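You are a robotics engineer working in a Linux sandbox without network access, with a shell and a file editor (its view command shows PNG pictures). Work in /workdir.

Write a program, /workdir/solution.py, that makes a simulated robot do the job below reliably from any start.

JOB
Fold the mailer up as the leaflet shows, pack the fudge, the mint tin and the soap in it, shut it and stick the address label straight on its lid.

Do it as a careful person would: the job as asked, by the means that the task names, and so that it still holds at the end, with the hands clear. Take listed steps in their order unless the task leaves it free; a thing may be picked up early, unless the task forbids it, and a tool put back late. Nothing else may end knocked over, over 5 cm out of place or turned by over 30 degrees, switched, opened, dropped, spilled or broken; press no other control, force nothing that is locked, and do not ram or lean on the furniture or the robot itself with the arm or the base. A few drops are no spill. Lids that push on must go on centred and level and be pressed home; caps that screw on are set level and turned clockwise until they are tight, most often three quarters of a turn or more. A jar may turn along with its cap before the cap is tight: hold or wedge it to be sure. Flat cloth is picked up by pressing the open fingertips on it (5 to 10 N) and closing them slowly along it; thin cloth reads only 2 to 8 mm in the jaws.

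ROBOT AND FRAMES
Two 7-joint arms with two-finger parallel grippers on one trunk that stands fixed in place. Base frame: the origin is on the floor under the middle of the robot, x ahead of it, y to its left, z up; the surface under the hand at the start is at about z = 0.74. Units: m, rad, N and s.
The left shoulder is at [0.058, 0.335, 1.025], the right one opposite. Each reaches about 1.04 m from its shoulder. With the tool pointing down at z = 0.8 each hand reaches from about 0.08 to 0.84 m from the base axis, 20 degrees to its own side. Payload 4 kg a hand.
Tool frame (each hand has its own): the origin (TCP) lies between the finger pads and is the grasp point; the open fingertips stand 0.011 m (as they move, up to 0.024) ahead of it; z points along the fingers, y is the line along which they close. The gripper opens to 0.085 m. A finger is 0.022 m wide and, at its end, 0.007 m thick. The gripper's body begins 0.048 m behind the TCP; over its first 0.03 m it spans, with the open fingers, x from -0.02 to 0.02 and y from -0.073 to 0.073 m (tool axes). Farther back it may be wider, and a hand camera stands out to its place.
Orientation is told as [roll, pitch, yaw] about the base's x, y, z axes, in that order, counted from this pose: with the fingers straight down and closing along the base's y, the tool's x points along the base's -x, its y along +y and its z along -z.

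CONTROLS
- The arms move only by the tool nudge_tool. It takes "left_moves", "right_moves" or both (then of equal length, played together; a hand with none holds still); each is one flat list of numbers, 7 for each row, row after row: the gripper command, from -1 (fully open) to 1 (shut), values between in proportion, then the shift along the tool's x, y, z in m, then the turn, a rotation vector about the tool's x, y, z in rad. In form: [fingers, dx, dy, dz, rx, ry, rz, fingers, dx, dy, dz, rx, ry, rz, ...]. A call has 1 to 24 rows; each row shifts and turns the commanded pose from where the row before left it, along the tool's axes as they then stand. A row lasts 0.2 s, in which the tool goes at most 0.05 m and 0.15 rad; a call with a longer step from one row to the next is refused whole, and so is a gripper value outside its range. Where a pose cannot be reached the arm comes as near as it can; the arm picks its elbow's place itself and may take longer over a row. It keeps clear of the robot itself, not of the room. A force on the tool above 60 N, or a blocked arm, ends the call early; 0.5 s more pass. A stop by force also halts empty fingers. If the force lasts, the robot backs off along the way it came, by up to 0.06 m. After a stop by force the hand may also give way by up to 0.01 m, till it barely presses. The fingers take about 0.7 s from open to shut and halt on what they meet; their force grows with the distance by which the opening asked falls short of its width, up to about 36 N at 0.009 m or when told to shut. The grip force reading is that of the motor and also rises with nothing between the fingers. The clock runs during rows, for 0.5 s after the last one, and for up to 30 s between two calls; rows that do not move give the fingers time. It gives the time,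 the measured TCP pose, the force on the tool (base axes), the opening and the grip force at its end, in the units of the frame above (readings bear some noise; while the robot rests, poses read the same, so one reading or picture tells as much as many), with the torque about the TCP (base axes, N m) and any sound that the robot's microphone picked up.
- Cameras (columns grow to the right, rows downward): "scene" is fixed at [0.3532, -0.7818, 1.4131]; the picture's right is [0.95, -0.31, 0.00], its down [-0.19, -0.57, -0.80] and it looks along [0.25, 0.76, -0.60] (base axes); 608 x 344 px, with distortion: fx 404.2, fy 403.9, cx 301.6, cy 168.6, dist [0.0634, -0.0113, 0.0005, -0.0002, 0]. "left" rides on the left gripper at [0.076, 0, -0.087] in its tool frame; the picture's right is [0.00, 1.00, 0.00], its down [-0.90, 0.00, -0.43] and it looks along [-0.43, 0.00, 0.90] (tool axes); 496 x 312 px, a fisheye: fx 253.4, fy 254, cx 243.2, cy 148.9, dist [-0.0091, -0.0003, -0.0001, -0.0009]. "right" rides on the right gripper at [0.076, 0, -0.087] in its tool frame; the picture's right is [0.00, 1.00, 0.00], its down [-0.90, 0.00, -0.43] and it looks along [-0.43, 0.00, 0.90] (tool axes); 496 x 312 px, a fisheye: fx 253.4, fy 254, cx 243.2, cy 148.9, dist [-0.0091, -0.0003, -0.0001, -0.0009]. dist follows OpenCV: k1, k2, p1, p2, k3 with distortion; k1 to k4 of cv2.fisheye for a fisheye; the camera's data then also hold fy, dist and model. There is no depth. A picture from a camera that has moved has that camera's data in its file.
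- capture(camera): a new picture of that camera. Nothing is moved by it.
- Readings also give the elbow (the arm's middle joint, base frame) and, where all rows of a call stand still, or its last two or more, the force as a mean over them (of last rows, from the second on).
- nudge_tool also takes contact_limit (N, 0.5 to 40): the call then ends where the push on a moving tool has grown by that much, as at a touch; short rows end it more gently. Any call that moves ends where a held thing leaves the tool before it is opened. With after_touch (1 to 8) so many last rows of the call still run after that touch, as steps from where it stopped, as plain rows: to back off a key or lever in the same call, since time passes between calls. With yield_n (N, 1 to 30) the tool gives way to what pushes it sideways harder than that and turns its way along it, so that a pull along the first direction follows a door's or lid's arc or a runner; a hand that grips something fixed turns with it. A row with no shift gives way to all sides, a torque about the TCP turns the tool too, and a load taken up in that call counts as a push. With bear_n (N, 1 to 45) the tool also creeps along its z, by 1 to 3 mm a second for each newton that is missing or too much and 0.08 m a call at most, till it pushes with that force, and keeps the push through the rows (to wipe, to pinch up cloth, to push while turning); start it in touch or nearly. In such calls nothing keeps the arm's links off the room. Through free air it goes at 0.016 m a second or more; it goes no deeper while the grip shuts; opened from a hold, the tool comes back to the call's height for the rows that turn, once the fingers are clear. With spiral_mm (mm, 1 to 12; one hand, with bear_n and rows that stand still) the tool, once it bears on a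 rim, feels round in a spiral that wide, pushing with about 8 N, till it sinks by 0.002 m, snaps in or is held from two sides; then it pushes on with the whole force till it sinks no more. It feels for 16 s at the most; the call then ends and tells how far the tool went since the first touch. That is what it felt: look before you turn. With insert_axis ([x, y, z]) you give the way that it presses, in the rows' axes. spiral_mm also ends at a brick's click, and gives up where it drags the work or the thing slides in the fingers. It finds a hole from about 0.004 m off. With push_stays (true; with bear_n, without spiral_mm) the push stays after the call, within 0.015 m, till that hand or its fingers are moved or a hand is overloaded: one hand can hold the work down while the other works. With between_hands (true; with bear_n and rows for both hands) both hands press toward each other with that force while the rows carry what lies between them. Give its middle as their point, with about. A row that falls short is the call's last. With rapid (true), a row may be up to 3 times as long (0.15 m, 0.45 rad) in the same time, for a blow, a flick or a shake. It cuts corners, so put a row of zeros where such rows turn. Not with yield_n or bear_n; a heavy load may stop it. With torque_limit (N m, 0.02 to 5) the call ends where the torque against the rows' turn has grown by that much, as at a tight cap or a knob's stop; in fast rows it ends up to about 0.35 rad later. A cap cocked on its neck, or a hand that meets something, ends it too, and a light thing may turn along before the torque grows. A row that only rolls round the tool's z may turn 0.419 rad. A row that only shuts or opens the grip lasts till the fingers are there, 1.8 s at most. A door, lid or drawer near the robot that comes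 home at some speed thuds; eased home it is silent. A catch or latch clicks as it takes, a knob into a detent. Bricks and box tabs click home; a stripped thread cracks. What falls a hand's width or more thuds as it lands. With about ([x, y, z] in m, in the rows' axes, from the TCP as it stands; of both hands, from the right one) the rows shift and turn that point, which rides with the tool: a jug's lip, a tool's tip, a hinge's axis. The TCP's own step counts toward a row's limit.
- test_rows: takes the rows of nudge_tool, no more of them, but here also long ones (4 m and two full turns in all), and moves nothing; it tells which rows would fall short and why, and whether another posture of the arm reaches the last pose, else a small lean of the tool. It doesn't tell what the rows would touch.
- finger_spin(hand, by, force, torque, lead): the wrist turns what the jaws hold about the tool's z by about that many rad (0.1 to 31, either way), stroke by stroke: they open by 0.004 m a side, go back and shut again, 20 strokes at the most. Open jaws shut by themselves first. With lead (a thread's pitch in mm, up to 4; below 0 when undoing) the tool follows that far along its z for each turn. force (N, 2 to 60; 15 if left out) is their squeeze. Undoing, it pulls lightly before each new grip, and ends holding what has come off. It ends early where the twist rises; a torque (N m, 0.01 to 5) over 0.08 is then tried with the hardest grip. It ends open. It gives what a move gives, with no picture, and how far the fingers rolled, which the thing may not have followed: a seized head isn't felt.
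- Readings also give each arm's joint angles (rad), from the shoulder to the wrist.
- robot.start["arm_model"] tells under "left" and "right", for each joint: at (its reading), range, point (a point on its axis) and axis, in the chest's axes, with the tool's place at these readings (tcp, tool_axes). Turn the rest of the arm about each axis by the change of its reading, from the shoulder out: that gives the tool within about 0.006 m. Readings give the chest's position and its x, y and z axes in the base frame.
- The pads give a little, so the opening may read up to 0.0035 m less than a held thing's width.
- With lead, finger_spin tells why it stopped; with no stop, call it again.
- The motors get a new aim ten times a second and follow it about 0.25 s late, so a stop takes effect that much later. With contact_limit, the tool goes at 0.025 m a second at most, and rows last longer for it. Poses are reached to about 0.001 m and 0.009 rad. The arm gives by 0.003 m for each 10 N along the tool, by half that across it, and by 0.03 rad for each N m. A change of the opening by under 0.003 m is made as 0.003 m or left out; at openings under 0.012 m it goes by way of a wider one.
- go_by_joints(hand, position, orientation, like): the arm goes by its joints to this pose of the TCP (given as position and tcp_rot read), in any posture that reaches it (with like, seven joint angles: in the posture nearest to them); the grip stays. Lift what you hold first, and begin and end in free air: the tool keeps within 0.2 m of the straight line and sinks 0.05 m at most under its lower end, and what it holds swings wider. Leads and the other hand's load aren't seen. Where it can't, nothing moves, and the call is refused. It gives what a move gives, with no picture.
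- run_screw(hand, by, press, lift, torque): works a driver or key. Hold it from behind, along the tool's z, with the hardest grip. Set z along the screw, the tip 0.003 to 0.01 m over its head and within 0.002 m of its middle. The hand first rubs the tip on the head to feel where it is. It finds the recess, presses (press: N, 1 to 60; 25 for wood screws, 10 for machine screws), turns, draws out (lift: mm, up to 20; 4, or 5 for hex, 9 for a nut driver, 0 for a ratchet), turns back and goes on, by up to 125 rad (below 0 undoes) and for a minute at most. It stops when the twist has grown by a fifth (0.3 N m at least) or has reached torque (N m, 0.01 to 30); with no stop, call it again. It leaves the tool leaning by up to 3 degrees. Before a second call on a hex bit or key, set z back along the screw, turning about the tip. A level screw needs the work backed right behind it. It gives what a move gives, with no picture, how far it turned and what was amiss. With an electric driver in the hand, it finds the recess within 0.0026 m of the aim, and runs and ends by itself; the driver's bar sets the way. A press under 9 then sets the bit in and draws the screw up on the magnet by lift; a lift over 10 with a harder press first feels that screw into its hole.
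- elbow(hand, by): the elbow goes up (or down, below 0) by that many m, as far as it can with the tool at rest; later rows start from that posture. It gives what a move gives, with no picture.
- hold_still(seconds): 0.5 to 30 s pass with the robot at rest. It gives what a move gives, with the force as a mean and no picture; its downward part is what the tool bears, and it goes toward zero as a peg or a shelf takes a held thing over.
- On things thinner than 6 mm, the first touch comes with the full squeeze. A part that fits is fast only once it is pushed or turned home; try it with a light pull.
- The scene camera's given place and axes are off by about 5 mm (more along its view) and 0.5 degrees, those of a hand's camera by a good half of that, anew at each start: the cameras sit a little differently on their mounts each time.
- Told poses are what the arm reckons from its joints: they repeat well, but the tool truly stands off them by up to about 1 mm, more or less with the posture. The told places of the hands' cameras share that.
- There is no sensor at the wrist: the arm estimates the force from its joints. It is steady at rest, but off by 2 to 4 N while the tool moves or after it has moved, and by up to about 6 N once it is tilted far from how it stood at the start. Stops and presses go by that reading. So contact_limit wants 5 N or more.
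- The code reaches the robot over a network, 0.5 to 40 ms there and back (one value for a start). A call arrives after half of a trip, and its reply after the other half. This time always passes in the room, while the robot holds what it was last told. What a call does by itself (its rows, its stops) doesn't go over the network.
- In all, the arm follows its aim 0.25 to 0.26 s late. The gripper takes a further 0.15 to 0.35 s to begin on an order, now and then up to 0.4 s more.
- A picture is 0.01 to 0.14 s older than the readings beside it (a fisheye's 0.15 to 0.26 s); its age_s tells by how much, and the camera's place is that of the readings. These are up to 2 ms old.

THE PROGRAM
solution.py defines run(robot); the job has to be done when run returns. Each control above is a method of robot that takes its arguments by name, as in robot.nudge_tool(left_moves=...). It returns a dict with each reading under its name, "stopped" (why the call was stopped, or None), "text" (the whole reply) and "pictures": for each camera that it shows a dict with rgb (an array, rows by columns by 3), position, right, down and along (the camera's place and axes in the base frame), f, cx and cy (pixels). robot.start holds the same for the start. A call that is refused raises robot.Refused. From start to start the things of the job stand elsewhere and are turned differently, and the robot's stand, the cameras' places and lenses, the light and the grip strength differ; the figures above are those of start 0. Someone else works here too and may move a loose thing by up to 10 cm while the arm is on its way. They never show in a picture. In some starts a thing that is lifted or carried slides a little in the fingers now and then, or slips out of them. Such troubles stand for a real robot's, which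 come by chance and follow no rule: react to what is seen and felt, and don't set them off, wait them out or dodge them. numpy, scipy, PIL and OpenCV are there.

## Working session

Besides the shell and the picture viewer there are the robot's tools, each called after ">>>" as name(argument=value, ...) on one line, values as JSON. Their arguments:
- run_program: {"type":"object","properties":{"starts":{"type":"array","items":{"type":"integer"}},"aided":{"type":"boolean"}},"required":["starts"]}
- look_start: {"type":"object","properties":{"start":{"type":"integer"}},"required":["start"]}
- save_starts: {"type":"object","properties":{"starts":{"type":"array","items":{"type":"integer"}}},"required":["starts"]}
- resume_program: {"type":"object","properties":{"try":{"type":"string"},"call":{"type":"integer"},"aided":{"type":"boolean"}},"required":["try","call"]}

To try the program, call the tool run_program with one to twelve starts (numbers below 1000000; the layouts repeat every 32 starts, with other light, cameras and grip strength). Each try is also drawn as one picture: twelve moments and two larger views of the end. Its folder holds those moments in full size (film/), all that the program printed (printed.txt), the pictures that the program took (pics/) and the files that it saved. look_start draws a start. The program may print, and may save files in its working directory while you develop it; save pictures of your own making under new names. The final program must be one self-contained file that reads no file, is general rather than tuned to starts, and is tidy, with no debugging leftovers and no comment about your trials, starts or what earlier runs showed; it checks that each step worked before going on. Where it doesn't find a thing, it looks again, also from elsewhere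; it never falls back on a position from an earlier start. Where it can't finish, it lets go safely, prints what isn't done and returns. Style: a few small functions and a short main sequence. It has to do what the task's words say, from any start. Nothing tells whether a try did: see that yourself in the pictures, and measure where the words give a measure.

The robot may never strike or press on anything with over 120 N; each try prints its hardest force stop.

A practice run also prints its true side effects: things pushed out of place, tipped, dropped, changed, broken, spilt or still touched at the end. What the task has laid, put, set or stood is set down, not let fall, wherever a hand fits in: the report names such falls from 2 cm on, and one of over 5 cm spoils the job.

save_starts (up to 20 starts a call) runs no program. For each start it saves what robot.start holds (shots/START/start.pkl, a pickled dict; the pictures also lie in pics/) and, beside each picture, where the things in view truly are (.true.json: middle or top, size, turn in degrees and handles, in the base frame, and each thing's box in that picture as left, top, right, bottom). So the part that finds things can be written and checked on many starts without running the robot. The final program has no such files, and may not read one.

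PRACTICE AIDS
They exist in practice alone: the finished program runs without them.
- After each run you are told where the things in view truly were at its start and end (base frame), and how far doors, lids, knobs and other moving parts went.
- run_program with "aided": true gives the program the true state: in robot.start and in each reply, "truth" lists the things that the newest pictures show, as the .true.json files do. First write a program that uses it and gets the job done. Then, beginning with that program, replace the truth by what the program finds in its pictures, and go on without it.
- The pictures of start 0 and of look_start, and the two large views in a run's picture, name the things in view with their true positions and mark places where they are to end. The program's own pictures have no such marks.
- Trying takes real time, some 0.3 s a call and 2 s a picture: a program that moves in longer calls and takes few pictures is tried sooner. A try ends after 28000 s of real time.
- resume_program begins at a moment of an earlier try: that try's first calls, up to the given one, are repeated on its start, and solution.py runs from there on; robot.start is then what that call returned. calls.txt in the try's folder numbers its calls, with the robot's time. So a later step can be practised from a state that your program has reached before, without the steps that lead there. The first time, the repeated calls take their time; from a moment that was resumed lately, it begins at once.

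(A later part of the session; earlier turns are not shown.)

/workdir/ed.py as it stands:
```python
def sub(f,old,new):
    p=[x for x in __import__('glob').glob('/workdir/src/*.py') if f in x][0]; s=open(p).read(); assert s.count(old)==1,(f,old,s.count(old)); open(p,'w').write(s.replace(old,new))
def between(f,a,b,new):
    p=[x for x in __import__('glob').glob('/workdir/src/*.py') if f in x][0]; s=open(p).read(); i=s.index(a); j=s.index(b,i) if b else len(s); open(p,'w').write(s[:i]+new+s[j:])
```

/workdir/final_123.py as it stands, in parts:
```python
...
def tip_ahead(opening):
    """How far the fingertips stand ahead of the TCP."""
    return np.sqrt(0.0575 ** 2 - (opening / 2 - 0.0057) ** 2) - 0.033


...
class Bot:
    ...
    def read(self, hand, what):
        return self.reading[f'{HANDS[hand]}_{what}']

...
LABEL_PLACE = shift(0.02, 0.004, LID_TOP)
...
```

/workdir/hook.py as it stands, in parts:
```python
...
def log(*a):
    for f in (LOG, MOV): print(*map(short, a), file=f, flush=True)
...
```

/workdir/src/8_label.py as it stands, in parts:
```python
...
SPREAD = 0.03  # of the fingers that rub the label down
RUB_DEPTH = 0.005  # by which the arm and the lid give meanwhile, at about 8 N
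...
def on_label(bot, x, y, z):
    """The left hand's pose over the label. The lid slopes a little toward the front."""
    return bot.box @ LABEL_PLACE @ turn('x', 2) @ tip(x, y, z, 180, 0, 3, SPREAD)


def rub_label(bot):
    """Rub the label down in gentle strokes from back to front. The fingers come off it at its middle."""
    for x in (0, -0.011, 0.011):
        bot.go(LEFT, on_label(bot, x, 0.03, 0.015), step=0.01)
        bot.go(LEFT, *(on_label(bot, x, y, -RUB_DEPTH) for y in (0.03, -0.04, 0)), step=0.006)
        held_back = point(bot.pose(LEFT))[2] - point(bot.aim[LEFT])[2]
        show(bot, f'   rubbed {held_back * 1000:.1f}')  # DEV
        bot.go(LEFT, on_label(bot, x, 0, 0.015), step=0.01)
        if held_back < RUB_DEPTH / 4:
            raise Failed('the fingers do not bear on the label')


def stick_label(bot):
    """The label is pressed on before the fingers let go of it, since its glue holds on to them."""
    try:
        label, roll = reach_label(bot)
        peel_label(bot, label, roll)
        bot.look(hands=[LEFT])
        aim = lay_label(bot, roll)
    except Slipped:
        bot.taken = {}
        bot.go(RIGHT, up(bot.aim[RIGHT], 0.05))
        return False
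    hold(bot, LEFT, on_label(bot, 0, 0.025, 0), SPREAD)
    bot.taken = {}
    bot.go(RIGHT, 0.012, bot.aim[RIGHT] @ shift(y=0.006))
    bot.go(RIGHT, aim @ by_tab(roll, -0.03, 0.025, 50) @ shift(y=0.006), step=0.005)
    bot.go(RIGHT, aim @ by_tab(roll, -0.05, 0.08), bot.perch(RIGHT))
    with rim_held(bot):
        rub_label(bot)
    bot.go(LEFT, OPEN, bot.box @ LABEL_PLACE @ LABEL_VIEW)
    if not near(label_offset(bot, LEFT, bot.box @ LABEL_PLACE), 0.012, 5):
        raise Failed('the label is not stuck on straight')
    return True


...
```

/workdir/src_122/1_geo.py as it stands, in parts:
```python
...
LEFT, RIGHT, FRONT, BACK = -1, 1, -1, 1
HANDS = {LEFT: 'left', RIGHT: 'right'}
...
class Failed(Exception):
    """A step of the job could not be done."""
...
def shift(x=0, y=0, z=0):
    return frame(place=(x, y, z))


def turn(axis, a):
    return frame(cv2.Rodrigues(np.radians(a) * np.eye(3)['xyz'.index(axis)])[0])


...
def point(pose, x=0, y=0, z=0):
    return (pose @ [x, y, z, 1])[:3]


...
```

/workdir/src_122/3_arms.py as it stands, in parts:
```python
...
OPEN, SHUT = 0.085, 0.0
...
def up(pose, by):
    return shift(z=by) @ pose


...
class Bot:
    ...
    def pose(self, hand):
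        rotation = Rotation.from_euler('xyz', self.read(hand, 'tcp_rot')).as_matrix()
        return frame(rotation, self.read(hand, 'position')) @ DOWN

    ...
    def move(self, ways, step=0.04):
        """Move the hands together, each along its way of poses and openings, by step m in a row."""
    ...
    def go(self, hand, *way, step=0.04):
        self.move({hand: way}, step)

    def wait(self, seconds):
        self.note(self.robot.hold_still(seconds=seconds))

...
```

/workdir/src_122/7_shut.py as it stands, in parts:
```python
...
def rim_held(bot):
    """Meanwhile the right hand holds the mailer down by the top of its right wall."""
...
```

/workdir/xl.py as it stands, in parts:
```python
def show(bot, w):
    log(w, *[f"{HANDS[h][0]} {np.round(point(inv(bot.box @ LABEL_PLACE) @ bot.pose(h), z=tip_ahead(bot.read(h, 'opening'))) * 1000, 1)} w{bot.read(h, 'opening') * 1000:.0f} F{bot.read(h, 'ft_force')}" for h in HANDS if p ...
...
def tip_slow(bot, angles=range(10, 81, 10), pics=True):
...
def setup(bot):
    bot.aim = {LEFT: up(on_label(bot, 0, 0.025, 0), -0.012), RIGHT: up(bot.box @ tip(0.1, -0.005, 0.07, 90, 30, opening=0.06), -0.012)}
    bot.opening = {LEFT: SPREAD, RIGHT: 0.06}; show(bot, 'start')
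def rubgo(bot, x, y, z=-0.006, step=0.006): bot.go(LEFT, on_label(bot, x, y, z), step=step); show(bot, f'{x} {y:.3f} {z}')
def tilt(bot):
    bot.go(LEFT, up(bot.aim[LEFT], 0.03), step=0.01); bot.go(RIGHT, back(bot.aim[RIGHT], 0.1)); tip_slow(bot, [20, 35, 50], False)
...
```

```bash
cd /workdir; cat > x1.py <<'E'
SQ = 0.092
def STEPS():
    def one(bot):
        bot.wait(0.5); bot.mailer = dict(x=0.5345, y=0.0238, yaw=-91.4); bot.opening = {LEFT: OPEN, RIGHT: 0.06}; show(bot, 'end')
        with rim_held(bot):
            bot.go(LEFT, SPREAD, on_label(bot, 0, 0.03, 0.06), on_label(bot, 0, 0.03, 0.015))
            for z in (-0.008, -0.011, -0.015):
                rubgo(bot, 0, 0.02, z); rubgo(bot, 0, -0.03, z); rubgo(bot, 0, 0, z); rubgo(bot, 0.012, 0, z); rubgo(bot, -0.012, 0, z)
            rubgo(bot, 0, 0, 0.015)
        tip_slow(bot, [20, 35, 50], False)
    return [one]
def withdraw(bot): bot.move({h: [shift(y=-h * 0.25) @ up(bot.aim[h], 0.1) @ turn('y', 0)] for h in HANDS})
E
./mk2 xl.py x1.py; for r in 111 113; do echo $r; cat runs/${r}_*/log.txt | grep -v -E ">>|==" | sed -e 's/ r \[[^]]*\] w6. F\[[^]]*\]//' -e 's/, \[0.[78].., 0.8..\]//g' -e 's/, None, None//' | cut -c1-120; done
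```

```text
1393 lines
111
start l [ 0.6 25.4 -0.3] w31 F[-3.1, 2.4, 15.0] [([0.536, 0.0, 0.81], -91.0, 2)] [([0.536, 0.022, 0.808], 91.5)]
0 0.025 -0.006 l [ 0.2 25.4 -0. ] w30 F[-1.1, 1.7, 7.5] [([0.536, 0.0, 0.81], -91.0, 2)] [([0.536, 0.022, 0.808], 91.5)]
0 -0.040 -0.006 l [ -0.3 -34.8  -2.5] w30 F[5.1, 0.2, 7.8] [([0.536, 0.0, 0.81], -91.0, 2)] [([0.536, 0.022, 0.808], 91.
0 0.000 -0.006 l [ 1.7 -3.5 -1.1] w30 F[-6.3, 0.1, 10.2] [([0.536, 0.0, 0.81], -91.0, 2)] [([0.536, 0.022, 0.808], 91.5)
0 0.000 0.02 l [-0.4 -0.3 19.7] w30 F[0.9, 0.7, -1.5] [([0.536, 0.0, 0.81], -91.0, 2)] [([0.536, 0.022, 0.808], 91.5)]
0 0.025 0.02 l [-0.1 24.1 20. ] w30 F[0.2, -1.2, -1.6] [([0.536, 0.0, 0.81], -91.0, 2)] [([0.536, 0.022, 0.808], 91.5)]
0 0.025 -0.006 l [ 0.3 25.4  0.1] w30 F[-2.5, 2.1, 9.0] [([0.537, 0.0, 0.81], -91.0, 2)] [([0.537, 0.022, 0.809], 91.5)]
-0.015 0.032 -0.006 l [-10.3  30.6   0.3] w31 F[-2.7, -4.1, 8.7] [([0.537, 0.0, 0.811], -91.0, 1)] [([0.537, 0.022, 0.80
0.015 0.032 -0.006 l [11.2 34.7  0.5] w31 F[-0.8, 4.3, 8.0] [([0.538, -0.001, 0.811], -91.0, 1, [0.81, 0.812])] [([0.538
-0.015 0.020 -0.006 l [-11.3  22.5  -0.3] w31 F[1.8, -3.8, 6.8] [([0.535, 0.0, 0.81], -91.0, 2)] [([0.536, 0.022, 0.808]
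0.015 0.020 -0.006 l [11.1 22.8  0.1] w31 F[-0.5, 5.8, 8.7] [([0.535, -0.001, 0.81], -91.0, 2)] [([0.536, 0.022, 0.808],
-0.015 0.008 -0.006 l [-11.6  10.8  -0.5] w31 F[2.5, -3.7, 6.5] [([0.535, -0.001, 0.81], -91.0, 2)] [([0.536, 0.022, 0.8
0.015 0.008 -0.006 l [10.7 11.  -0.6] w31 F[1.2, 5.6, 8.0] [([0.535, -0.002, 0.81], -91.0, 2)] [([0.536, 0.022, 0.808], 
-0.015 -0.004 -0.006 l [-11.4  -1.4  -1.2] w31 F[3.5, -3.9, 7.7] [([0.528, 0.006, 0.81], -89.0, 2)] [([0.536, 0.022, 0.8
0.015 -0.004 -0.006 l [10.4 -1.  -1.3] w32 F[0.1, 6.7, 9.4] [([0.528, 0.004, 0.81], -89.0, 2)] [([0.536, 0.022, 0.808], 
-0.015 -0.016 -0.006 l [-11.  -13.1  -1.6] w31 F[3.2, -4.5, 6.3] [([0.528, 0.004, 0.81], -89.0, 2)] [([0.536, 0.022, 0.8
0.015 -0.016 -0.006 l [ 10.9 -13.6  -1.6] w32 F[0.0, 6.0, 8.6] [([0.528, 0.004, 0.81], -89.0, 2)] [([0.536, 0.022, 0.808
-0.015 -0.028 -0.006 l [-11.3 -25.5  -2.3] w31 F[2.1, -5.7, 6.0] [([0.528, 0.004, 0.81], -89.0, 2)] [([0.536, 0.022, 0.8
0.015 -0.028 -0.006 l [ 10.3 -25.1  -2.1] w32 F[1.1, 6.0, 8.8] [([0.528, 0.004, 0.81], -89.0, 2)] [([0.536, 0.022, 0.808
-0.015 -0.040 -0.006 l [-11.2 -37.5  -2.4] w31 F[2.8, -4.1, 7.1] [([0.528, 0.004, 0.81], -89.0, 2)] [([0.536, 0.022, 0.8
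0.015 -0.040 -0.006 l [ 11.6 -37.2  -2.5] w31 F[1.6, 5.0, 9.0] [([0.528, 0.004, 0.81], -89.0, 2)] [([0.536, 0.022, 0.808
0 -0.040 -0.006 l [  3.6 -38.9  -2.6] w31 F[0.6, -3.8, 5.7] [([0.528, 0.004, 0.81], -89.0, 2)] [([0.536, 0.022, 0.808], 
0 0.000 -0.006 l [ 2.4 -3.  -0.9] w30 F[-6.8, -1.5, 10.5] [([0.528, 0.004, 0.81], -89.0, 2)] [([0.536, 0.022, 0.808], 91
real 109.3
113
start l [ 0.6 25.4 -0.3] w31 F[-3.1, 2.4, 15.0] [([0.536, 0.0, 0.81], -91.0, 2)] [([0.536, 0.022, 0.808], 91.5)]
0 0.025 -0.006 l [ 0.2 25.4 -0. ] w30 F[-1.1, 1.7, 7.5] [([0.536, 0.0, 0.81], -91.0, 2)] [([0.536, 0.022, 0.808], 91.5)]
0 -0.040 -0.006 l [ -1.  -35.8  -2.5] w30 F[4.4, 0.2, 6.5] [([0.536, 0.0, 0.81], -91.0, 2)] [([0.536, 0.022, 0.808], 91.
0 0.000 -0.006 l [ 0.7 -3.5 -0.9] w30 F[-6.3, 0.6, 9.7] [([0.536, 0.0, 0.81], -91.0, 2)] [([0.536, 0.022, 0.808], 91.5)]
0 0.000 0.02 l [-1.2 -1.2 19.6] w30 F[1.4, 0.3, -1.8] [([0.536, 0.0, 0.81], -91.0, 2)] [([0.536, 0.022, 0.808], 91.5)]
0 0.025 0.02 l [-0.9 24.6 20.4] w30 F[0.5, -1.6, -1.7] [([0.536, 0.0, 0.81], -91.0, 2)] [([0.536, 0.022, 0.808], 91.5)]
0 0.025 -0.006 l [-0.4 25.  -0. ] w30 F[-2.2, 1.0, 8.6] [([0.536, 0.0, 0.81], -91.0, 2)] [([0.536, 0.022, 0.808], 91.5)]
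-0.015 0.032 -0.006 l [-10.1  30.3   0.2] w31 F[-2.7, -4.3, 8.6] [([0.537, 0.0, 0.811], -91.0, 2)] [([0.537, 0.022, 0.80
0.015 0.032 -0.006 l [10.5 34.7  0.2] w31 F[0.8, 5.1, 8.0] [([0.537, 0.0, 0.811], -91.0, 1, [0.81, 0.812])] [([0.537, 0.
-0.015 0.020 -0.006 l [-12.4  22.7  -0.2] w31 F[2.1, -3.8, 7.2] [([0.536, 0.0, 0.81], -91.0, 2)] [([0.536, 0.022, 0.808]
0.015 0.020 -0.006 l [10.4 22.5 -0.3] w31 F[-0.7, 6.0, 8.8] [([0.536, 0.0, 0.81], -91.0, 2)] [([0.536, 0.022, 0.808], 91
-0.015 0.008 -0.006 l [-11.9   9.9  -0.8] w31 F[2.1, -4.3, 7.1] [([0.536, 0.0, 0.81], -91.0, 2)] [([0.536, 0.022, 0.808]
0.015 0.008 -0.006 l [10.4 10.4 -0.5] w31 F[1.8, 5.7, 7.8] [([0.536, 0.0, 0.81], -91.0, 2)] [([0.536, 0.022, 0.808], 91.
-0.015 -0.004 -0.006 l [-11.9  -1.7  -1.3] w31 F[2.4, -4.2, 6.8] [([0.536, 0.0, 0.81], -91.0, 2)] [([0.536, 0.022, 0.808
0.015 -0.004 -0.006 l [10.1 -1.3 -1.3] w32 F[0.3, 5.9, 9.2] [([0.536, 0.0, 0.81], -91.0, 2)] [([0.536, 0.022, 0.808], 91
-0.015 -0.016 -0.006 l [-11.9 -13.8  -1.8] w31 F[2.7, -4.6, 5.8] [([0.536, 0.0, 0.81], -91.0, 2)] [([0.536, 0.022, 0.808
0.015 -0.016 -0.006 l [  9.6 -13.4  -1.9] w32 F[-0.4, 5.8, 8.5] [([0.536, 0.0, 0.81], -91.0, 2)] [([0.536, 0.022, 0.808]
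-0.015 -0.028 -0.006 l [-11.6 -26.   -2.3] w31 F[1.5, -4.7, 7.3] [([0.536, 0.0, 0.81], -91.0, 2)] [([0.536, 0.022, 0.808
0.015 -0.028 -0.006 l [ 10.2 -25.5  -2.2] w32 F[0.8, 6.5, 9.8] [([0.536, 0.0, 0.81], -91.0, 2)] [([0.536, 0.022, 0.808],
-0.015 -0.040 -0.006 l [-11.1 -37.4  -2.8] w31 F[2.4, -4.4, 6.8] [([0.536, 0.0, 0.81], -91.0, 2)] [([0.536, 0.023, 0.808
0.015 -0.040 -0.006 l [ 11.2 -37.5  -2.7] w32 F[-0.8, 6.7, 9.0] [([0.536, 0.0, 0.81], -91.0, 2)] [([0.536, 0.023, 0.808]
-0.015 0.032 -0.01 l [-6.9 28.9  0.9] w32 F[-8.4, -3.1, 15.7] [([0.541, 0.0, 0.813], -91.0, 1)] [([0.54, 0.023, 0.811], 
0.015 0.032 -0.01 l [13.6 36.   0.3] w32 F[0.2, 2.8, 11.4] [([0.539, -0.001, 0.811], -91.0, 1)] [([0.537, 0.023, 0.809],
-0.015 0.020 -0.01 l [-9.3 23.9 -0.6] w32 F[3.9, -7.0, 10.0] [([0.535, 0.002, 0.81], -91.0, 2)] [([0.536, 0.023, 0.808],
20 [('address label', [0.566, 0.0, 0.826], 18), ('mailer lid', [0.566, 0.02, 0.825])]
35 [('address label', [0.667, -0.001, 0.759], 40, [0.726, 0.791]), ('mailer lid', [0.589, 0.02, 0.83])]
50 [('address label', [0.675, -0.001, 0.74], 0, [0.74, 0.74]), ('mailer lid', [0.613, 0.02, 0.83])]
let go l [-220.2   -3.    68.9] w50 F[0.7, 1.2, 1.9] r [180.1  -2.1  68.6] w50 F[-1.4, 0.2, -1.3] [([0.675, -0.001, 0.74
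real 144.8
```

>>> resume_program(try="123_start431", call=686, aided=true)

```text
start 431: the program ran to its end; ended at 1208 s after 42 calls; force stops 0; side effects: none; picture: runs/130_start431/film.png
truly, at the start (base frame, m): mailer middle [0.496, 0.001, 0.741], turned -93.0 degrees; fudge middle [0.788, 0.176, 0.748], turned -34.0 degrees; mailer inside top [0.5, 0.0, 0.743], turned -93.0 degrees; mint tin middle [0.607, 0.335, 0.748], turned -76.0 degrees; soap middle [0.72, 0.339, 0.748], turned -93.0 degrees; address label middle [0.537, -0.445, 0.816], turned -80.0 degrees; mailer right wall top middle [0.488, -0.17, 0.741], turned to 0.0 degrees (shut 90.0, open 0.0); mailer right outer wall middle [0.49, -0.132, 0.741], turned to -0.0 degrees (shut 90.0, open 0.0); mailer right inner wall middle [0.486, -0.207, 0.741], turned to 0.0 degrees (shut 90.0, open 0.0); mailer right back ear middle [0.582, -0.125, 0.741], turned to 0.0 degrees (shut 90.0, open 0.0); mailer left inner wall middle [0.507, 0.209, 0.741], turned to 0.0 degrees (shut 90.0, open 0.0); mailer right front ear middle [0.398, -0.116, 0.741], turned to -0.0 degrees (shut 90.0, open 0.0); mailer left wall top middle [0.505, 0.171, 0.741], turned to 0.0 degrees (shut 90.0, open 0.0); mailer right lid wing middle [0.676, -0.121, 0.741], turned to 0.0 degrees (shut 90.0, open 0.0); mailer left outer wall middle [0.503, 0.133, 0.741], turned to -0.0 degrees (shut 90.0, open 0.0); mailer back wall middle [0.59, -0.004, 0.741], turned to -0.0 degrees (shut 90.0, open 0.0)
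truly, at the end (base frame, m): address label middle [0.533, 0.002, 0.81], turned -93.0 degrees; label feeder middle [0.57, -0.439, 0.777], turned -80.0 degrees; mailer right wall top middle [0.537, -0.072, 0.811], turned to 90.2 degrees (shut 90.0, open 0.0); mailer left wall top middle [0.547, 0.118, 0.811], turned to 89.7 degrees (shut 90.0, open 0.0); mailer right outer wall middle [0.537, -0.076, 0.776], turned to 89.6 degrees (shut 90.0, open 0.0); mailer left outer wall middle [0.548, 0.121, 0.776], turned to 89.6 degrees (shut 90.0, open 0.0); mailer right inner wall middle [0.537, -0.069, 0.777], turned to 89.2 degrees (shut 90.0, open 0.0); mailer left inner wall middle [0.547, 0.114, 0.777], turned to 89.7 degrees (shut 90.0, open 0.0); mailer left lid wing middle [0.548, 0.11, 0.783], turned to 89.2 degrees (shut 90.0, open 0.0)
truly, parts that move: mailer right wall top turns from 90 (shut) to 0 (open) degrees: 0 at the start, 0 to 90.6 on the way, 90.2 at the end; mailer right outer wall turns from 90 (shut) to 0 (open) degrees: -0 at the start, -0 to 90.4 on the way, 89.6 at the end; mailer right inner wall turns from 90 (shut) to 0 (open) degrees: 0 at the start, 0 to 89.2 on the way, 89.2 at the end; mailer right back ear turns from 90 (shut) to 0 (open) degrees: 0 at the start, 0 to 0 on the way, 0 at the end; mailer left inner wall turns from 90 (shut) to 0 (open) degrees: 0 at the start, 0 to 89.7 on the way, 89.7 at the end; mailer right front ear turns from 90 (shut) to 0 (open) degrees: -0 at the start, -0 to -0 on the way, -0 at the end; mailer left wall top turns from 90 (shut) to 0 (open) degrees: 0 at the start, 0 to 90 on the way, 89.7 at the end; mailer right lid wing turns from 90 (shut) to 0 (open) degrees: 0 at the start, 0 to 93.1 on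 the way, 93.1 at the end
```

```bash
cd /workdir && ./l3 200
```

```text
end [([0.526, 0.004, 0.81], -91.0, 2)] [([0.535, 0.024, 0.808], 91.5)]
0 0.020 -0.008 l [-0.1 22.1 -0.4] w31 F[-0.1, 3.2, 9.5] [([0.526, 0.004, 0.81], -91.0, 2)] [([0.535, 0.024, 0.808], 91.5)]
0 -0.030 -0.008 l [  0.1 -25.2  -2.1] w31 F[7.5, 1.3, 9.2] [([0.525, 0.004, 0.81], -91.0, 2)] [([0.535, 0.024, 0.808], 91.2)]
0 0.000 -0.008 l [ 2.7 -3.6 -1.2] w31 F[-8.6, 0.7, 10.5] [([0.526, 0.004, 0.81], -91.0, 2)] [([0.535, 0.024, 0.808], 91.5)]
0.012 0.000 -0.008 l [ 8.6  0.2 -1.3] w32 F[-3.8, 7.5, 11.2] [([0.526, 0.004, 0.81], -91.0, 2)] [([0.535, 0.024, 0.808], 91.5)]
-0.012 0.000 -0.008 l [-7.5  0.4 -1.1] w32 F[-2.2, -3.1, 11.4] [([0.526, 0.004, 0.81], -91.0, 2)] [([0.535, 0.024, 0.808], 91.5)]
0 0.020 -0.011 l [-0.7 16.9  0. ] w33 F[-11.1, 5.6, 19.1] [([0.528, 0.004, 0.812], -91.0, 0)] [([0.538, 0.024, 0.81], 91.5)]
0 -0.030 -0.011 l [  0.7 -22.1  -2.3] w31 F[7.7, 2.6, 11.6] [([0.526, 0.004, 0.81], -91.0, 2)] [([0.535, 0.024, 0.808], 91.2)]
0 0.000 -0.011 l [ 3.5 -4.3 -1.1] w32 F[-12.1, 1.8, 15.6] [([0.526, 0.004, 0.81], -92.0, 2)] [([0.535, 0.024, 0.808], 91.5)]
0.012 0.000 -0.011 l [ 8.4  0.4 -1.6] w33 F[-7.3, 10.5, 16.2] [([0.526, 0.004, 0.81], -92.0, 2)] [([0.535, 0.024, 0.808], 91.5)]
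-0.012 0.000 -0.011 l [-3.4  1.2 -1.6] w33 F[-0.1, -7.6, 11.5] [([0.526, 0.004, 0.81], -91.0, 2)] [([0.535, 0.024, 0.808], 91.5)]
0 0.020 -0.015 l [ 1.8 18.9 -0.2] w32 F[-10.4, 5.4, 22.9] [([0.528, 0.004, 0.811], -92.0, 1)] [([0.538, 0.024, 0.81], 91.5)]
0 -0.030 -0.015 l [  1.1 -17.7  -2.6] w32 F[11.9, 0.3, 17.1] [([0.526, 0.004, 0.81], -92.0, 2)] [([0.535, 0.024, 0.808], 91.2)]
0 0.000 -0.015 l [ 2.6 -4.4 -2.1] w33 F[-15.7, 4.9, 23.3] [([0.533, 0.005, 0.81], -94.0, 2)] [([0.543, 0.025, 0.808], 91.5)]
0.012 0.000 -0.015 l [11.1  2.8 -1.7] w32 F[-3.9, 7.9, 20.1] [([0.534, 0.005, 0.81], -94.0, 2)] [([0.543, 0.025, 0.808], 91.5)]
-0.012 0.000 -0.015 l [-4.7  2.4 -1.7] w33 F[-2.1, -4.0, 19.5] [([0.534, 0.006, 0.81], -94.0, 2)] [([0.543, 0.026, 0.808], 91.5)]
0 0.000 0.015 l [ 0.1 -0.8 14.9] w31 F[0.4, 2.8, -1.6] [([0.534, 0.006, 0.81], -94.0, 2)] [([0.543, 0.026, 0.808], 91.3)]
20 [('address label', [0.567, 0.001, 0.827], 16), ('mailer lid', [0.575, 0.022, 0.823])]
35 [('address label', [0.59, 0.001, 0.835], 30, [0.809, 0.86]), ('mailer lid', [0.597, 0.022, 0.829])]
50 [('address label', [0.613, 0.0, 0.836], 44), ('mailer lid', [0.619, 0.021, 0.829])]
let go l [-220.    -4.    68.7] w49 F[-0.8, -0.1, -2.2] r [180.2  -4.6  69.1] w49 F[2.1, 0.6, -1.8] [([0.533, 0.002, 0.81], -93.0, 2)] [([0.543, 0.023, 0.808], 91.2)]
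real 170.2
```

```bash
cd /workdir; cat > e431 <<'G'
#!/bin/sh
cd /workdir; cat > x1.py <<F
SQ = 0.092
def STEPS():
    def one(bot):
        bot.mailer = dict(x=0.5345, y=0.0232, yaw=-91.4); setup(bot)
        $1
        tilt(bot)
    return [one]
def withdraw(bot): bot.move({h: [shift(y=-h * 0.25) @ up(bot.aim[h], 0.1) @ turn('y', 0)] for h in HANDS})
F
./mk2 xl.py x1.py
G
chmod +x e431; ./e431 pass
```

```text
1389 lines
```

>>> resume_program(try="123_start431", call=672, aided=true)

```text
start 431: the program ran to its end; ended at 1134 s after 18 calls; force stops 0; side effects: none; picture: runs/131_start431/film.png
truly, at the start (base frame, m): mailer middle [0.496, 0.001, 0.741], turned -93.0 degrees; fudge middle [0.788, 0.176, 0.748], turned -34.0 degrees; mailer inside top [0.5, 0.0, 0.743], turned -93.0 degrees; mint tin middle [0.607, 0.335, 0.748], turned -76.0 degrees; soap middle [0.72, 0.339, 0.748], turned -93.0 degrees; address label middle [0.537, -0.445, 0.816], turned -80.0 degrees; mailer right wall top middle [0.488, -0.17, 0.741], turned to 0.0 degrees (shut 90.0, open 0.0); mailer right outer wall middle [0.49, -0.132, 0.741], turned to -0.0 degrees (shut 90.0, open 0.0); mailer right inner wall middle [0.486, -0.207, 0.741], turned to 0.0 degrees (shut 90.0, open 0.0); mailer right back ear middle [0.582, -0.125, 0.741], turned to 0.0 degrees (shut 90.0, open 0.0); mailer left inner wall middle [0.507, 0.209, 0.741], turned to 0.0 degrees (shut 90.0, open 0.0); mailer right front ear middle [0.398, -0.116, 0.741], turned to -0.0 degrees (shut 90.0, open 0.0); mailer left wall top middle [0.505, 0.171, 0.741], turned to 0.0 degrees (shut 90.0, open 0.0); mailer right lid wing middle [0.676, -0.121, 0.741], turned to 0.0 degrees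 (shut 90.0, open 0.0); mailer left outer wall middle [0.503, 0.133, 0.741], turned to -0.0 degrees (shut 90.0, open 0.0); mailer back wall middle [0.59, -0.004, 0.741], turned to -0.0 degrees (shut 90.0, open 0.0)
truly, at the end (base frame, m): address label middle [0.533, 0.172, 0.74], turned 180.0 degrees; label feeder middle [0.57, -0.439, 0.777], turned -80.0 degrees; mailer left wall top middle [0.535, 0.119, 0.811], turned to 90.0 degrees (shut 90.0, open 0.0); mailer right wall top middle [0.532, -0.072, 0.81], turned to 90.6 degrees (shut 90.0, open 0.0); mailer left outer wall middle [0.535, 0.122, 0.776], turned to 89.6 degrees (shut 90.0, open 0.0); mailer right outer wall middle [0.531, -0.075, 0.776], turned to 89.6 degrees (shut 90.0, open 0.0); mailer left inner wall middle [0.535, 0.115, 0.777], turned to 89.4 degrees (shut 90.0, open 0.0); mailer left lid wing middle [0.537, 0.111, 0.783], turned to 89.2 degrees (shut 90.0, open 0.0); mailer right inner wall middle [0.532, -0.068, 0.776], turned to 88.9 degrees (shut 90.0, open 0.0)
truly, parts that move: mailer right wall top turns from 90 (shut) to 0 (open) degrees: 0 at the start, 0 to 90.6 on the way, 90.6 at the end; mailer right outer wall turns from 90 (shut) to 0 (open) degrees: -0 at the start, -0 to 90.4 on the way, 89.6 at the end; mailer right inner wall turns from 90 (shut) to 0 (open) degrees: 0 at the start, 0 to 88.9 on the way, 88.9 at the end; mailer right back ear turns from 90 (shut) to 0 (open) degrees: 0 at the start, 0 to 0 on the way, 0 at the end; mailer left inner wall turns from 90 (shut) to 0 (open) degrees: 0 at the start, 0 to 89.4 on the way, 89.4 at the end; mailer right front ear turns from 90 (shut) to 0 (open) degrees: -0 at the start, -0 to -0 on the way, -0 at the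 end; mailer left wall top turns from 90 (shut) to 0 (open) degrees: 0 at the start, 0 to 90.1 on the way, 90 at the end; mailer right lid wing turns from 90 (shut) to 0 (open) degrees: 0 at the start, 0 to 93.1 on the way, 93.1 at the end
```

```bash
cd /workdir && ./l3 200
```

```text
start l [ 1.5 26.3 -0.2] w31 F[-0.8, 3.6, 13.7] [([0.533, 0.003, 0.81], -90.0, 2)] [([0.535, 0.024, 0.808], 91.5)]
20 [('address label', [0.541, 0.173, 0.74], 0, [0.74, 0.74]), ('mailer lid', [0.565, 0.024, 0.824])]
35 [('address label', [0.541, 0.173, 0.74], 0, [0.74, 0.74]), ('mailer lid', [0.587, 0.023, 0.83])]
50 [('address label', [0.541, 0.173, 0.74], 0, [0.74, 0.74]), ('mailer lid', [0.611, 0.023, 0.83])]
let go l [-220.5   -4.    68.7] w49 F[-0.9, 1.3, -0.6] r [179.5  -4.2  69.1] w50 F[1.0, 1.8, -1.3] [([0.533, 0.172, 0.74], 180.0, 1, [0.74, 0.741])] [([0.534, 0.024, 0.808], 91.2)]
real 67.59
```

```bash
cd /workdir; ./e431 "[rubgo(bot, 0, y, -0.005) for y in (0.025, 0.02, 0.015, 0.01, 0.0, -0.01, -0.02, -0.04, 0)]"
```

```text
1389 lines
```

>>> resume_program(try="123_start431", call=672, aided=true)

```text
start 431: the program ran to its end; ended at 1144 s after 28 calls; force stops 0; side effects: none; picture: runs/132_start431/film.png
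truly, at the start (base frame, m): mailer middle [0.496, 0.001, 0.741], turned -93.0 degrees; fudge middle [0.788, 0.176, 0.748], turned -34.0 degrees; mailer inside top [0.5, 0.0, 0.743], turned -93.0 degrees; mint tin middle [0.607, 0.335, 0.748], turned -76.0 degrees; soap middle [0.72, 0.339, 0.748], turned -93.0 degrees; address label middle [0.537, -0.445, 0.816], turned -80.0 degrees; mailer right wall top middle [0.488, -0.17, 0.741], turned to 0.0 degrees (shut 90.0, open 0.0); mailer right outer wall middle [0.49, -0.132, 0.741], turned to -0.0 degrees (shut 90.0, open 0.0); mailer right inner wall middle [0.486, -0.207, 0.741], turned to 0.0 degrees (shut 90.0, open 0.0); mailer right back ear middle [0.582, -0.125, 0.741], turned to 0.0 degrees (shut 90.0, open 0.0); mailer left inner wall middle [0.507, 0.209, 0.741], turned to 0.0 degrees (shut 90.0, open 0.0); mailer right front ear middle [0.398, -0.116, 0.741], turned to -0.0 degrees (shut 90.0, open 0.0); mailer left wall top middle [0.505, 0.171, 0.741], turned to 0.0 degrees (shut 90.0, open 0.0); mailer right lid wing middle [0.676, -0.121, 0.741], turned to 0.0 degrees (shut 90.0, open 0.0); mailer left outer wall middle [0.503, 0.133, 0.741], turned to -0.0 degrees (shut 90.0, open 0.0); mailer back wall middle [0.59, -0.004, 0.741], turned to -0.0 degrees (shut 90.0, open 0.0)
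truly, at the end (base frame, m): address label middle [0.524, 0.003, 0.81], turned -92.0 degrees; label feeder middle [0.57, -0.439, 0.777], turned -80.0 degrees; mailer left wall top middle [0.536, 0.119, 0.811], turned to 90.0 degrees (shut 90.0, open 0.0); mailer right wall top middle [0.529, -0.072, 0.81], turned to 90.5 degrees (shut 90.0, open 0.0); mailer left outer wall middle [0.536, 0.122, 0.776], turned to 89.6 degrees (shut 90.0, open 0.0); mailer right outer wall middle [0.529, -0.075, 0.776], turned to 89.6 degrees (shut 90.0, open 0.0); mailer left inner wall middle [0.536, 0.115, 0.777], turned to 89.4 degrees (shut 90.0, open 0.0); mailer right inner wall middle [0.529, -0.068, 0.776], turned to 88.9 degrees (shut 90.0, open 0.0); mailer left lid wing middle [0.537, 0.111, 0.783], turned to 89.2 degrees (shut 90.0, open 0.0)
truly, parts that move: mailer right wall top turns from 90 (shut) to 0 (open) degrees: 0 at the start, 0 to 90.6 on the way, 90.5 at the end; mailer right outer wall turns from 90 (shut) to 0 (open) degrees: -0 at the start, -0 to 90.4 on the way, 89.6 at the end; mailer right inner wall turns from 90 (shut) to 0 (open) degrees: 0 at the start, 0 to 88.9 on the way, 88.9 at the end; mailer right back ear turns from 90 (shut) to 0 (open) degrees: 0 at the start, 0 to 0 on the way, 0 at the end; mailer left inner wall turns from 90 (shut) to 0 (open) degrees: 0 at the start, 0 to 89.4 on the way, 89.4 at the end; mailer right front ear turns from 90 (shut) to 0 (open) degrees: -0 at the start, -0 to -0 on the way, -0 at the end; mailer left wall top turns from 90 (shut) to 0 (open) degrees: 0 at the start, 0 to 90.1 on the way, 90 at the end; mailer right lid wing turns from 90 (shut) to 0 (open) degrees: 0 at the start, 0 to 93.1 on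 the way, 93.1 at the end
```

```bash
cd /workdir && ./l3 200; grep ">>" runs/131*/log.txt runs/132*/log.txt | cut -c1-170; for d in runs/122_*; do grep -E ">>.*(rub_label|stick_label|hold|rim_held)" $d/log.txt | awk '$2>480{printf "%s %s row%s %s; ", $2,$3,$7,$8}'; echo; done
```

```text
start l [ 1.5 26.3 -0.2] w31 F[-0.8, 3.6, 13.7] [([0.533, 0.003, 0.81], -90.0, 2)] [([0.535, 0.024, 0.808], 91.5)]
0 0.025 -0.005 l [ 1.1 26.2  0.1] w30 F[2.1, 1.6, 5.2] [([0.533, 0.003, 0.81], -90.0, 2)] [([0.535, 0.024, 0.808], 91.4)]
0 0.020 -0.005 l [ 1.  23.2 -0.1] w30 F[3.3, 1.7, 5.5] [([0.53, 0.003, 0.81], -91.0, 2)] [([0.534, 0.024, 0.808], 91.2)]
0 0.015 -0.005 l [ 0.7 18.1 -0.4] w30 F[4.5, 0.2, 3.9] [([0.525, 0.003, 0.81], -91.0, 2)] [([0.534, 0.024, 0.808], 91.2)]
0 0.010 -0.005 l [ 0.4 12.1 -0.6] w30 F[4.4, 0.8, 4.6] [([0.525, 0.003, 0.81], -91.0, 2)] [([0.534, 0.024, 0.808], 91.2)]
0 0.000 -0.005 l [ 0.5  2.6 -0.8] w30 F[4.9, 1.9, 4.8] [([0.525, 0.003, 0.81], -91.0, 2)] [([0.534, 0.024, 0.808], 91.2)]
0 -0.010 -0.005 l [ 0.4 -6.7 -1.2] w30 F[5.9, 0.1, 4.6] [([0.525, 0.003, 0.81], -91.0, 2)] [([0.534, 0.024, 0.808], 91.2)]
0 -0.020 -0.005 l [  0.1 -16.9  -1.6] w30 F[5.0, 1.4, 3.8] [([0.525, 0.003, 0.81], -91.0, 2)] [([0.534, 0.024, 0.808], 91.2)]
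0 -0.040 -0.005 l [  1.4 -38.3  -2.4] w30 F[4.7, 0.7, 3.4] [([0.525, 0.003, 0.81], -91.0, 2)] [([0.534, 0.024, 0.808], 91.2)]
0 0.000 -0.005 l [ 2.1 -2.5 -1. ] w30 F[-4.0, 2.2, 5.4] [([0.526, 0.003, 0.81], -91.0, 2)] [([0.535, 0.024, 0.808], 91.5)]
20 [('address label', [0.557, 0.003, 0.829], 15), ('mailer lid', [0.565, 0.023, 0.825])]
35 [('address label', [0.581, 0.002, 0.837], 30), ('mailer lid', [0.588, 0.022, 0.831])]
50 [('address label', [0.607, 0.001, 0.837], 45), ('mailer lid', [0.612, 0.021, 0.83])]
let go l [-219.5   -4.2   68.8] w49 F[0.9, 0.1, -1.5] r [179.6  -4.4  68.7] w49 F[0.5, 1.5, -1.1] [([0.524, 0.003, 0.81], -92.0, 2)] [([0.533, 0.023, 0.808], 91.3)]
real 83.61
runs/131_start431/log.txt:   >> 2 tilt:1305 stopped in row 3 (right hand): the held thing left the tool; the commanded pose is now the measured one
runs/131_start431/log.txt:   >> 13 tip_slow:1299 stopped in row 3 (left hand): the held thing left the tool; the commanded pose is now the measured one
runs/132_start431/log.txt:   >> 11 tilt:1305 stopped in row 3 (right hand): the held thing left the tool; the commanded pose is now the measured one
runs/132_start431/log.txt:   >> 18 tip_slow:1295 stopped in row 1 (left hand): the held thing left the tool; the commanded pose is now the measured one
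runs/132_start431/log.txt:   >> 23 tip_slow:1299 stopped in row 3 (right hand): the held thing left the tool; the commanded pose is now the measured one
537 rim_held:1065 row3 (right; 588 rim_held:1065 row3 (right; 
512 rim_held:1065 row3 (right; 563 rim_held:1065 row3 (right; 
517 rim_held:1065 row3 (right; 559 rub_label:1199 row3 (left; 561 rub_label:1200 row5 (right; 570 rim_held:1065 row3 (right; 
491 rim_held:1065 row3 (right; 542 rim_held:1065 row3 (right; 
512 rub_label:1199 row3 (left; 522 rim_held:1065 row3 (right; 
555 rim_held:1065 row3 (right; 591 stick_label:1221 row2 (left; 607 rim_held:1065 row3 (right; 
518 rim_held:1065 row3 (right; 560 rub_label:1199 row3 (left; 570 rim_held:1065 row3 (right; 
520 rub_label:1199 row3 (left; 530 rim_held:1065 row3 (right; 
509 rim_held:1065 row3 (right; 560 rim_held:1065 row3 (right; 
542 rim_held:1065 row3 (right; 593 rim_held:1065 row3 (right; 
518 rim_held:1065 row3 (right; 569 rim_held:1065 row3 (right; 
522 rim_held:1065 row3 (right; 573 rim_held:1065 row3 (right; 
```

```bash
cd /workdir; python3 - <<'E'
from ed import *
between('8_','def rub_label','def stick_label','''def rub_label(bot):
    """Rub the label down in gentle strokes from back to front, lifting the fingers off at its middle.

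    They set out sideways, since that way the lid has room should the label slide before its glue takes."""
    bot.go(LEFT, *(on_label(bot, x, 0.025, -RUB_DEPTH) for x in (0, 0.014)), step=0.004)
    for x, height in ((0.012, -RUB_DEPTH), (-0.011, 0.015), (0, 0.015)):
        bot.go(LEFT, on_label(bot, x, 0.028, height), step=0.01)
        bot.go(LEFT, *(on_label(bot, x, y, -RUB_DEPTH) for y in (0.028, -0.04, 0)), step=0.006)
        held_back = point(bot.pose(LEFT))[2] - point(bot.aim[LEFT])[2]
        show(bot, f'   rubbed {held_back * 1000:.1f}')  # DEV
        bot.go(LEFT, on_label(bot, x, 0, 0.015), step=0.01)
        if held_back < RUB_DEPTH / 4:
            raise Failed('the fingers do not bear on the label')


''')
sub('8_','LABEL_PLACE), 0.012, 5)','LABEL_PLACE), 0.015, 5)')
E
./e431 "rub_label(bot)"
```

```text
1392 lines
```

>>> resume_program(try="123_start431", call=672, aided=true)

```text
start 431: the program ran to its end; ended at 1158 s after 28 calls; force stops 0; side effects: none; picture: runs/133_start431/film.png
truly, at the start (base frame, m): mailer middle [0.496, 0.001, 0.741], turned -93.0 degrees; fudge middle [0.788, 0.176, 0.748], turned -34.0 degrees; mailer inside top [0.5, 0.0, 0.743], turned -93.0 degrees; mint tin middle [0.607, 0.335, 0.748], turned -76.0 degrees; soap middle [0.72, 0.339, 0.748], turned -93.0 degrees; address label middle [0.537, -0.445, 0.816], turned -80.0 degrees; mailer right wall top middle [0.488, -0.17, 0.741], turned to 0.0 degrees (shut 90.0, open 0.0); mailer right outer wall middle [0.49, -0.132, 0.741], turned to -0.0 degrees (shut 90.0, open 0.0); mailer right inner wall middle [0.486, -0.207, 0.741], turned to 0.0 degrees (shut 90.0, open 0.0); mailer right back ear middle [0.582, -0.125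, 0.741], turned to 0.0 degrees (shut 90.0, open 0.0); mailer left inner wall middle [0.507, 0.209, 0.741], turned to 0.0 degrees (shut 90.0, open 0.0); mailer right front ear middle [0.398, -0.116, 0.741], turned to -0.0 degrees (shut 90.0, open 0.0); mailer left wall top middle [0.505, 0.171, 0.741], turned to 0.0 degrees (shut 90.0, open 0.0); mailer right lid wing middle [0.676, -0.121, 0.741], turned to 0.0 degrees (shut 90.0, open 0.0); mailer left outer wall middle [0.503, 0.133, 0.741], turned to -0.0 degrees (shut 90.0, open 0.0); mailer back wall middle [0.59, -0.004, 0.741], turned to -0.0 degrees (shut 90.0, open 0.0)
truly, at the end (base frame, m): address label middle [0.674, -0.011, 0.74], turned -91.0 degrees; label feeder middle [0.57, -0.439, 0.777], turned -80.0 degrees; mailer right wall top middle [0.532, -0.072, 0.81], turned to 90.5 degrees (shut 90.0, open 0.0); mailer left wall top middle [0.537, 0.119, 0.811], turned to 89.9 degrees (shut 90.0, open 0.0); mailer right outer wall middle [0.532, -0.075, 0.776], turned to 89.6 degrees (shut 90.0, open 0.0); mailer left outer wall middle [0.537, 0.122, 0.776], turned to 89.6 degrees (shut 90.0, open 0.0); mailer right inner wall middle [0.532, -0.068, 0.776], turned to 88.9 degrees (shut 90.0, open 0.0); mailer left inner wall middle [0.537, 0.115, 0.777], turned to 89.5 degrees (shut 90.0, open 0.0); mailer left lid wing middle [0.538, 0.111, 0.783], turned to 89.2 degrees (shut 90.0, open 0.0)
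truly, parts that move: mailer right wall top turns from 90 (shut) to 0 (open) degrees: 0 at the start, 0 to 90.6 on the way, 90.5 at the end; mailer right outer wall turns from 90 (shut) to 0 (open) degrees: -0 at the start, -0 to 90.4 on the way, 89.6 at the end; mailer right inner wall turns from 90 (shut) to 0 (open) degrees: 0 at the start, 0 to 88.9 on the way, 88.9 at the end; mailer right back ear turns from 90 (shut) to 0 (open) degrees: 0 at the start, 0 to 0 on the way, 0 at the end; mailer left inner wall turns from 90 (shut) to 0 (open) degrees: 0 at the start, 0 to 89.5 on the way, 89.5 at the end; mailer right front ear turns from 90 (shut) to 0 (open) degrees: -0 at the start, -0 to -0 on the way, -0 at the end; mailer left wall top turns from 90 (shut) to 0 (open) degrees: 0 at the start, 0 to 90.1 on the way, 89.9 at the end; mailer right lid wing turns from 90 (shut) to 0 (open) degrees: 0 at the start, 0 to 93.1 on the way, 93.1 at the end
```

```bash
cd /workdir && ./l3 200
```

```text
start l [ 1.5 26.3 -0.2] w31 F[-0.8, 3.6, 13.7] [([0.533, 0.003, 0.81], -90.0, 2)] [([0.535, 0.024, 0.808], 91.5)]
   rubbed 4.2 l [13.9 -2.  -0.8] w30 F[-3.9, 0.9, 6.7] [([0.534, -0.007, 0.81], -91.0, 2)] [([0.535, 0.024, 0.808], 91.5)]
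   rubbed 3.9 l [-8.9 -1.7 -1.1] w31 F[-3.7, 2.2, 4.6] [([0.534, -0.009, 0.81], -91.0, 2)] [([0.535, 0.024, 0.808], 91.5)]
   rubbed 4.1 l [ 1.7 -1.6 -0.9] w30 F[-4.1, 1.5, 5.2] [([0.534, -0.008, 0.81], -91.0, 2)] [([0.535, 0.024, 0.808], 91.5)]
20 [('address label', [0.566, -0.009, 0.827], 18), ('mailer lid', [0.566, 0.023, 0.826])]
35 [('address label', [0.675, -0.011, 0.743], 9, [0.735, 0.751]), ('mailer lid', [0.589, 0.022, 0.83])]
50 [('address label', [0.674, -0.011, 0.74], 0, [0.74, 0.74]), ('mailer lid', [0.613, 0.022, 0.829])]
let go l [-219.9   -3.9   68.5] w50 F[-1.8, 0.3, -0.8] r [179.8  -3.7  68.8] w49 F[0.0, 0.6, -1.2] [([0.674, -0.011, 0.74], -91.0, 0, [0.74, 0.74])] [([0.535, 0.023, 0.808], 91.3)]
real 125
```

```bash
cd /workdir; cat >> xl.py <<'E'
def trace(bot, pts, step=0.006):
    for x, y, z in pts:
        bot.go(LEFT, on_label(bot, x / 1000, y / 1000, z / 1000), step=step); brief(bot, f'{x} {y} {z}')
def brief(bot, w, h=LEFT):
    T = {t['name']: t for t in bot.reading.get('truth', [])}; l, d = T.get('address label'), T.get('mailer lid')
    p = point(inv(bot.box @ LABEL_PLACE @ turn('x', 2)) @ bot.pose(h), z=tip_ahead(bot.read(h, 'opening'))) * 1000
    log(f"{w}: tip {p[0]:.0f},{p[1]:.0f},{p[2]:.1f} F" + ','.join(f'{v:.0f}' for v in bot.read(h, 'ft_force')), *([f"label X{(d['centre'][1] - l['centre'][1]) * 1000 - 20:.0f} Y{(l['centre'][0] - d['centre'][0]) * 1000:.0f} yaw{l['yaw']:.0f} t{l['tilt']} z{l['foot_top_z'][0] * 1000 - 800:.0f}-{l['foot_top_z'][1] * 1000 - 800:.0f}"] if l and d else []))
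E
./e431 "trace(bot, [(0,25,-5),(5,25,-5),(10,25,-5),(14,25,-5),(12,28,-5)]+[(12,y,-5) for y in (20,12,0,-12,-25,-40,-25,-12,0)]+[(12,0,4),(12,0,15),(-11,28,15),(-11,28,2)]+[(-11,y,-5) for y in (28,20,12,0,-20,-40,-20,0)]); log(TR['address label'])"
```

```text
1399 lines
```

>>> resume_program(try="123_start431", call=672, aided=true)

```text
start 431: the program ran to its end; ended at 1162 s after 44 calls; force stops 0; side effects: none; picture: runs/134_start431/film.png
truly, at the start (base frame, m): mailer middle [0.496, 0.001, 0.741], turned -93.0 degrees; fudge middle [0.788, 0.176, 0.748], turned -34.0 degrees; mailer inside top [0.5, 0.0, 0.743], turned -93.0 degrees; mint tin middle [0.607, 0.335, 0.748], turned -76.0 degrees; soap middle [0.72, 0.339, 0.748], turned -93.0 degrees; address label middle [0.537, -0.445, 0.816], turned -80.0 degrees; mailer right wall top middle [0.488, -0.17, 0.741], turned to 0.0 degrees (shut 90.0, open 0.0); mailer right outer wall middle [0.49, -0.132, 0.741], turned to -0.0 degrees (shut 90.0, open 0.0); mailer right inner wall middle [0.486, -0.207, 0.741], turned to 0.0 degrees (shut 90.0, open 0.0); mailer right back ear middle [0.582, -0.125, 0.741], turned to 0.0 degrees (shut 90.0, open 0.0); mailer left inner wall middle [0.507, 0.209, 0.741], turned to 0.0 degrees (shut 90.0, open 0.0); mailer right front ear middle [0.398, -0.116, 0.741], turned to -0.0 degrees (shut 90.0, open 0.0); mailer left wall top middle [0.505, 0.171, 0.741], turned to 0.0 degrees (shut 90.0, open 0.0); mailer right lid wing middle [0.676, -0.121, 0.741], turned to 0.0 degrees (shut 90.0, open 0.0); mailer left outer wall middle [0.503, 0.133, 0.741], turned to -0.0 degrees (shut 90.0, open 0.0); mailer back wall middle [0.59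, -0.004, 0.741], turned to -0.0 degrees (shut 90.0, open 0.0)
truly, at the end (base frame, m): address label middle [0.53, -0.009, 0.81], turned -92.0 degrees; label feeder middle [0.57, -0.439, 0.777], turned -80.0 degrees; mailer right wall top middle [0.533, -0.072, 0.81], turned to 90.6 degrees (shut 90.0, open 0.0); mailer left wall top middle [0.538, 0.119, 0.811], turned to 90.0 degrees (shut 90.0, open 0.0); mailer left outer wall middle [0.538, 0.122, 0.776], turned to 89.6 degrees (shut 90.0, open 0.0); mailer right outer wall middle [0.533, -0.075, 0.776], turned to 89.6 degrees (shut 90.0, open 0.0); mailer left inner wall middle [0.538, 0.115, 0.777], turned to 89.4 degrees (shut 90.0, open 0.0); mailer right inner wall middle [0.533, -0.068, 0.776], turned to 88.9 degrees (shut 90.0, open 0.0); mailer left lid wing middle [0.539, 0.111, 0.783], turned to 89.2 degrees (shut 90.0, open 0.0)
truly, parts that move: mailer right wall top turns from 90 (shut) to 0 (open) degrees: 0 at the start, 0 to 90.6 on the way, 90.6 at the end; mailer right outer wall turns from 90 (shut) to 0 (open) degrees: -0 at the start, -0 to 90.4 on the way, 89.6 at the end; mailer right inner wall turns from 90 (shut) to 0 (open) degrees: 0 at the start, 0 to 88.9 on the way, 88.9 at the end; mailer right back ear turns from 90 (shut) to 0 (open) degrees: 0 at the start, 0 to 0 on the way, 0 at the end; mailer left inner wall turns from 90 (shut) to 0 (open) degrees: 0 at the start, 0 to 89.4 on the way, 89.4 at the end; mailer right front ear turns from 90 (shut) to 0 (open) degrees: -0 at the start, -0 to -0 on the way, -0 at the end; mailer left wall top turns from 90 (shut) to 0 (open) degrees: 0 at the start, 0 to 90.1 on the way, 90 at the end; mailer right lid wing turns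 from 90 (shut) to 0 (open) degrees: 0 at the start, 0 to 93.1 on the way, 93.1 at the end
```

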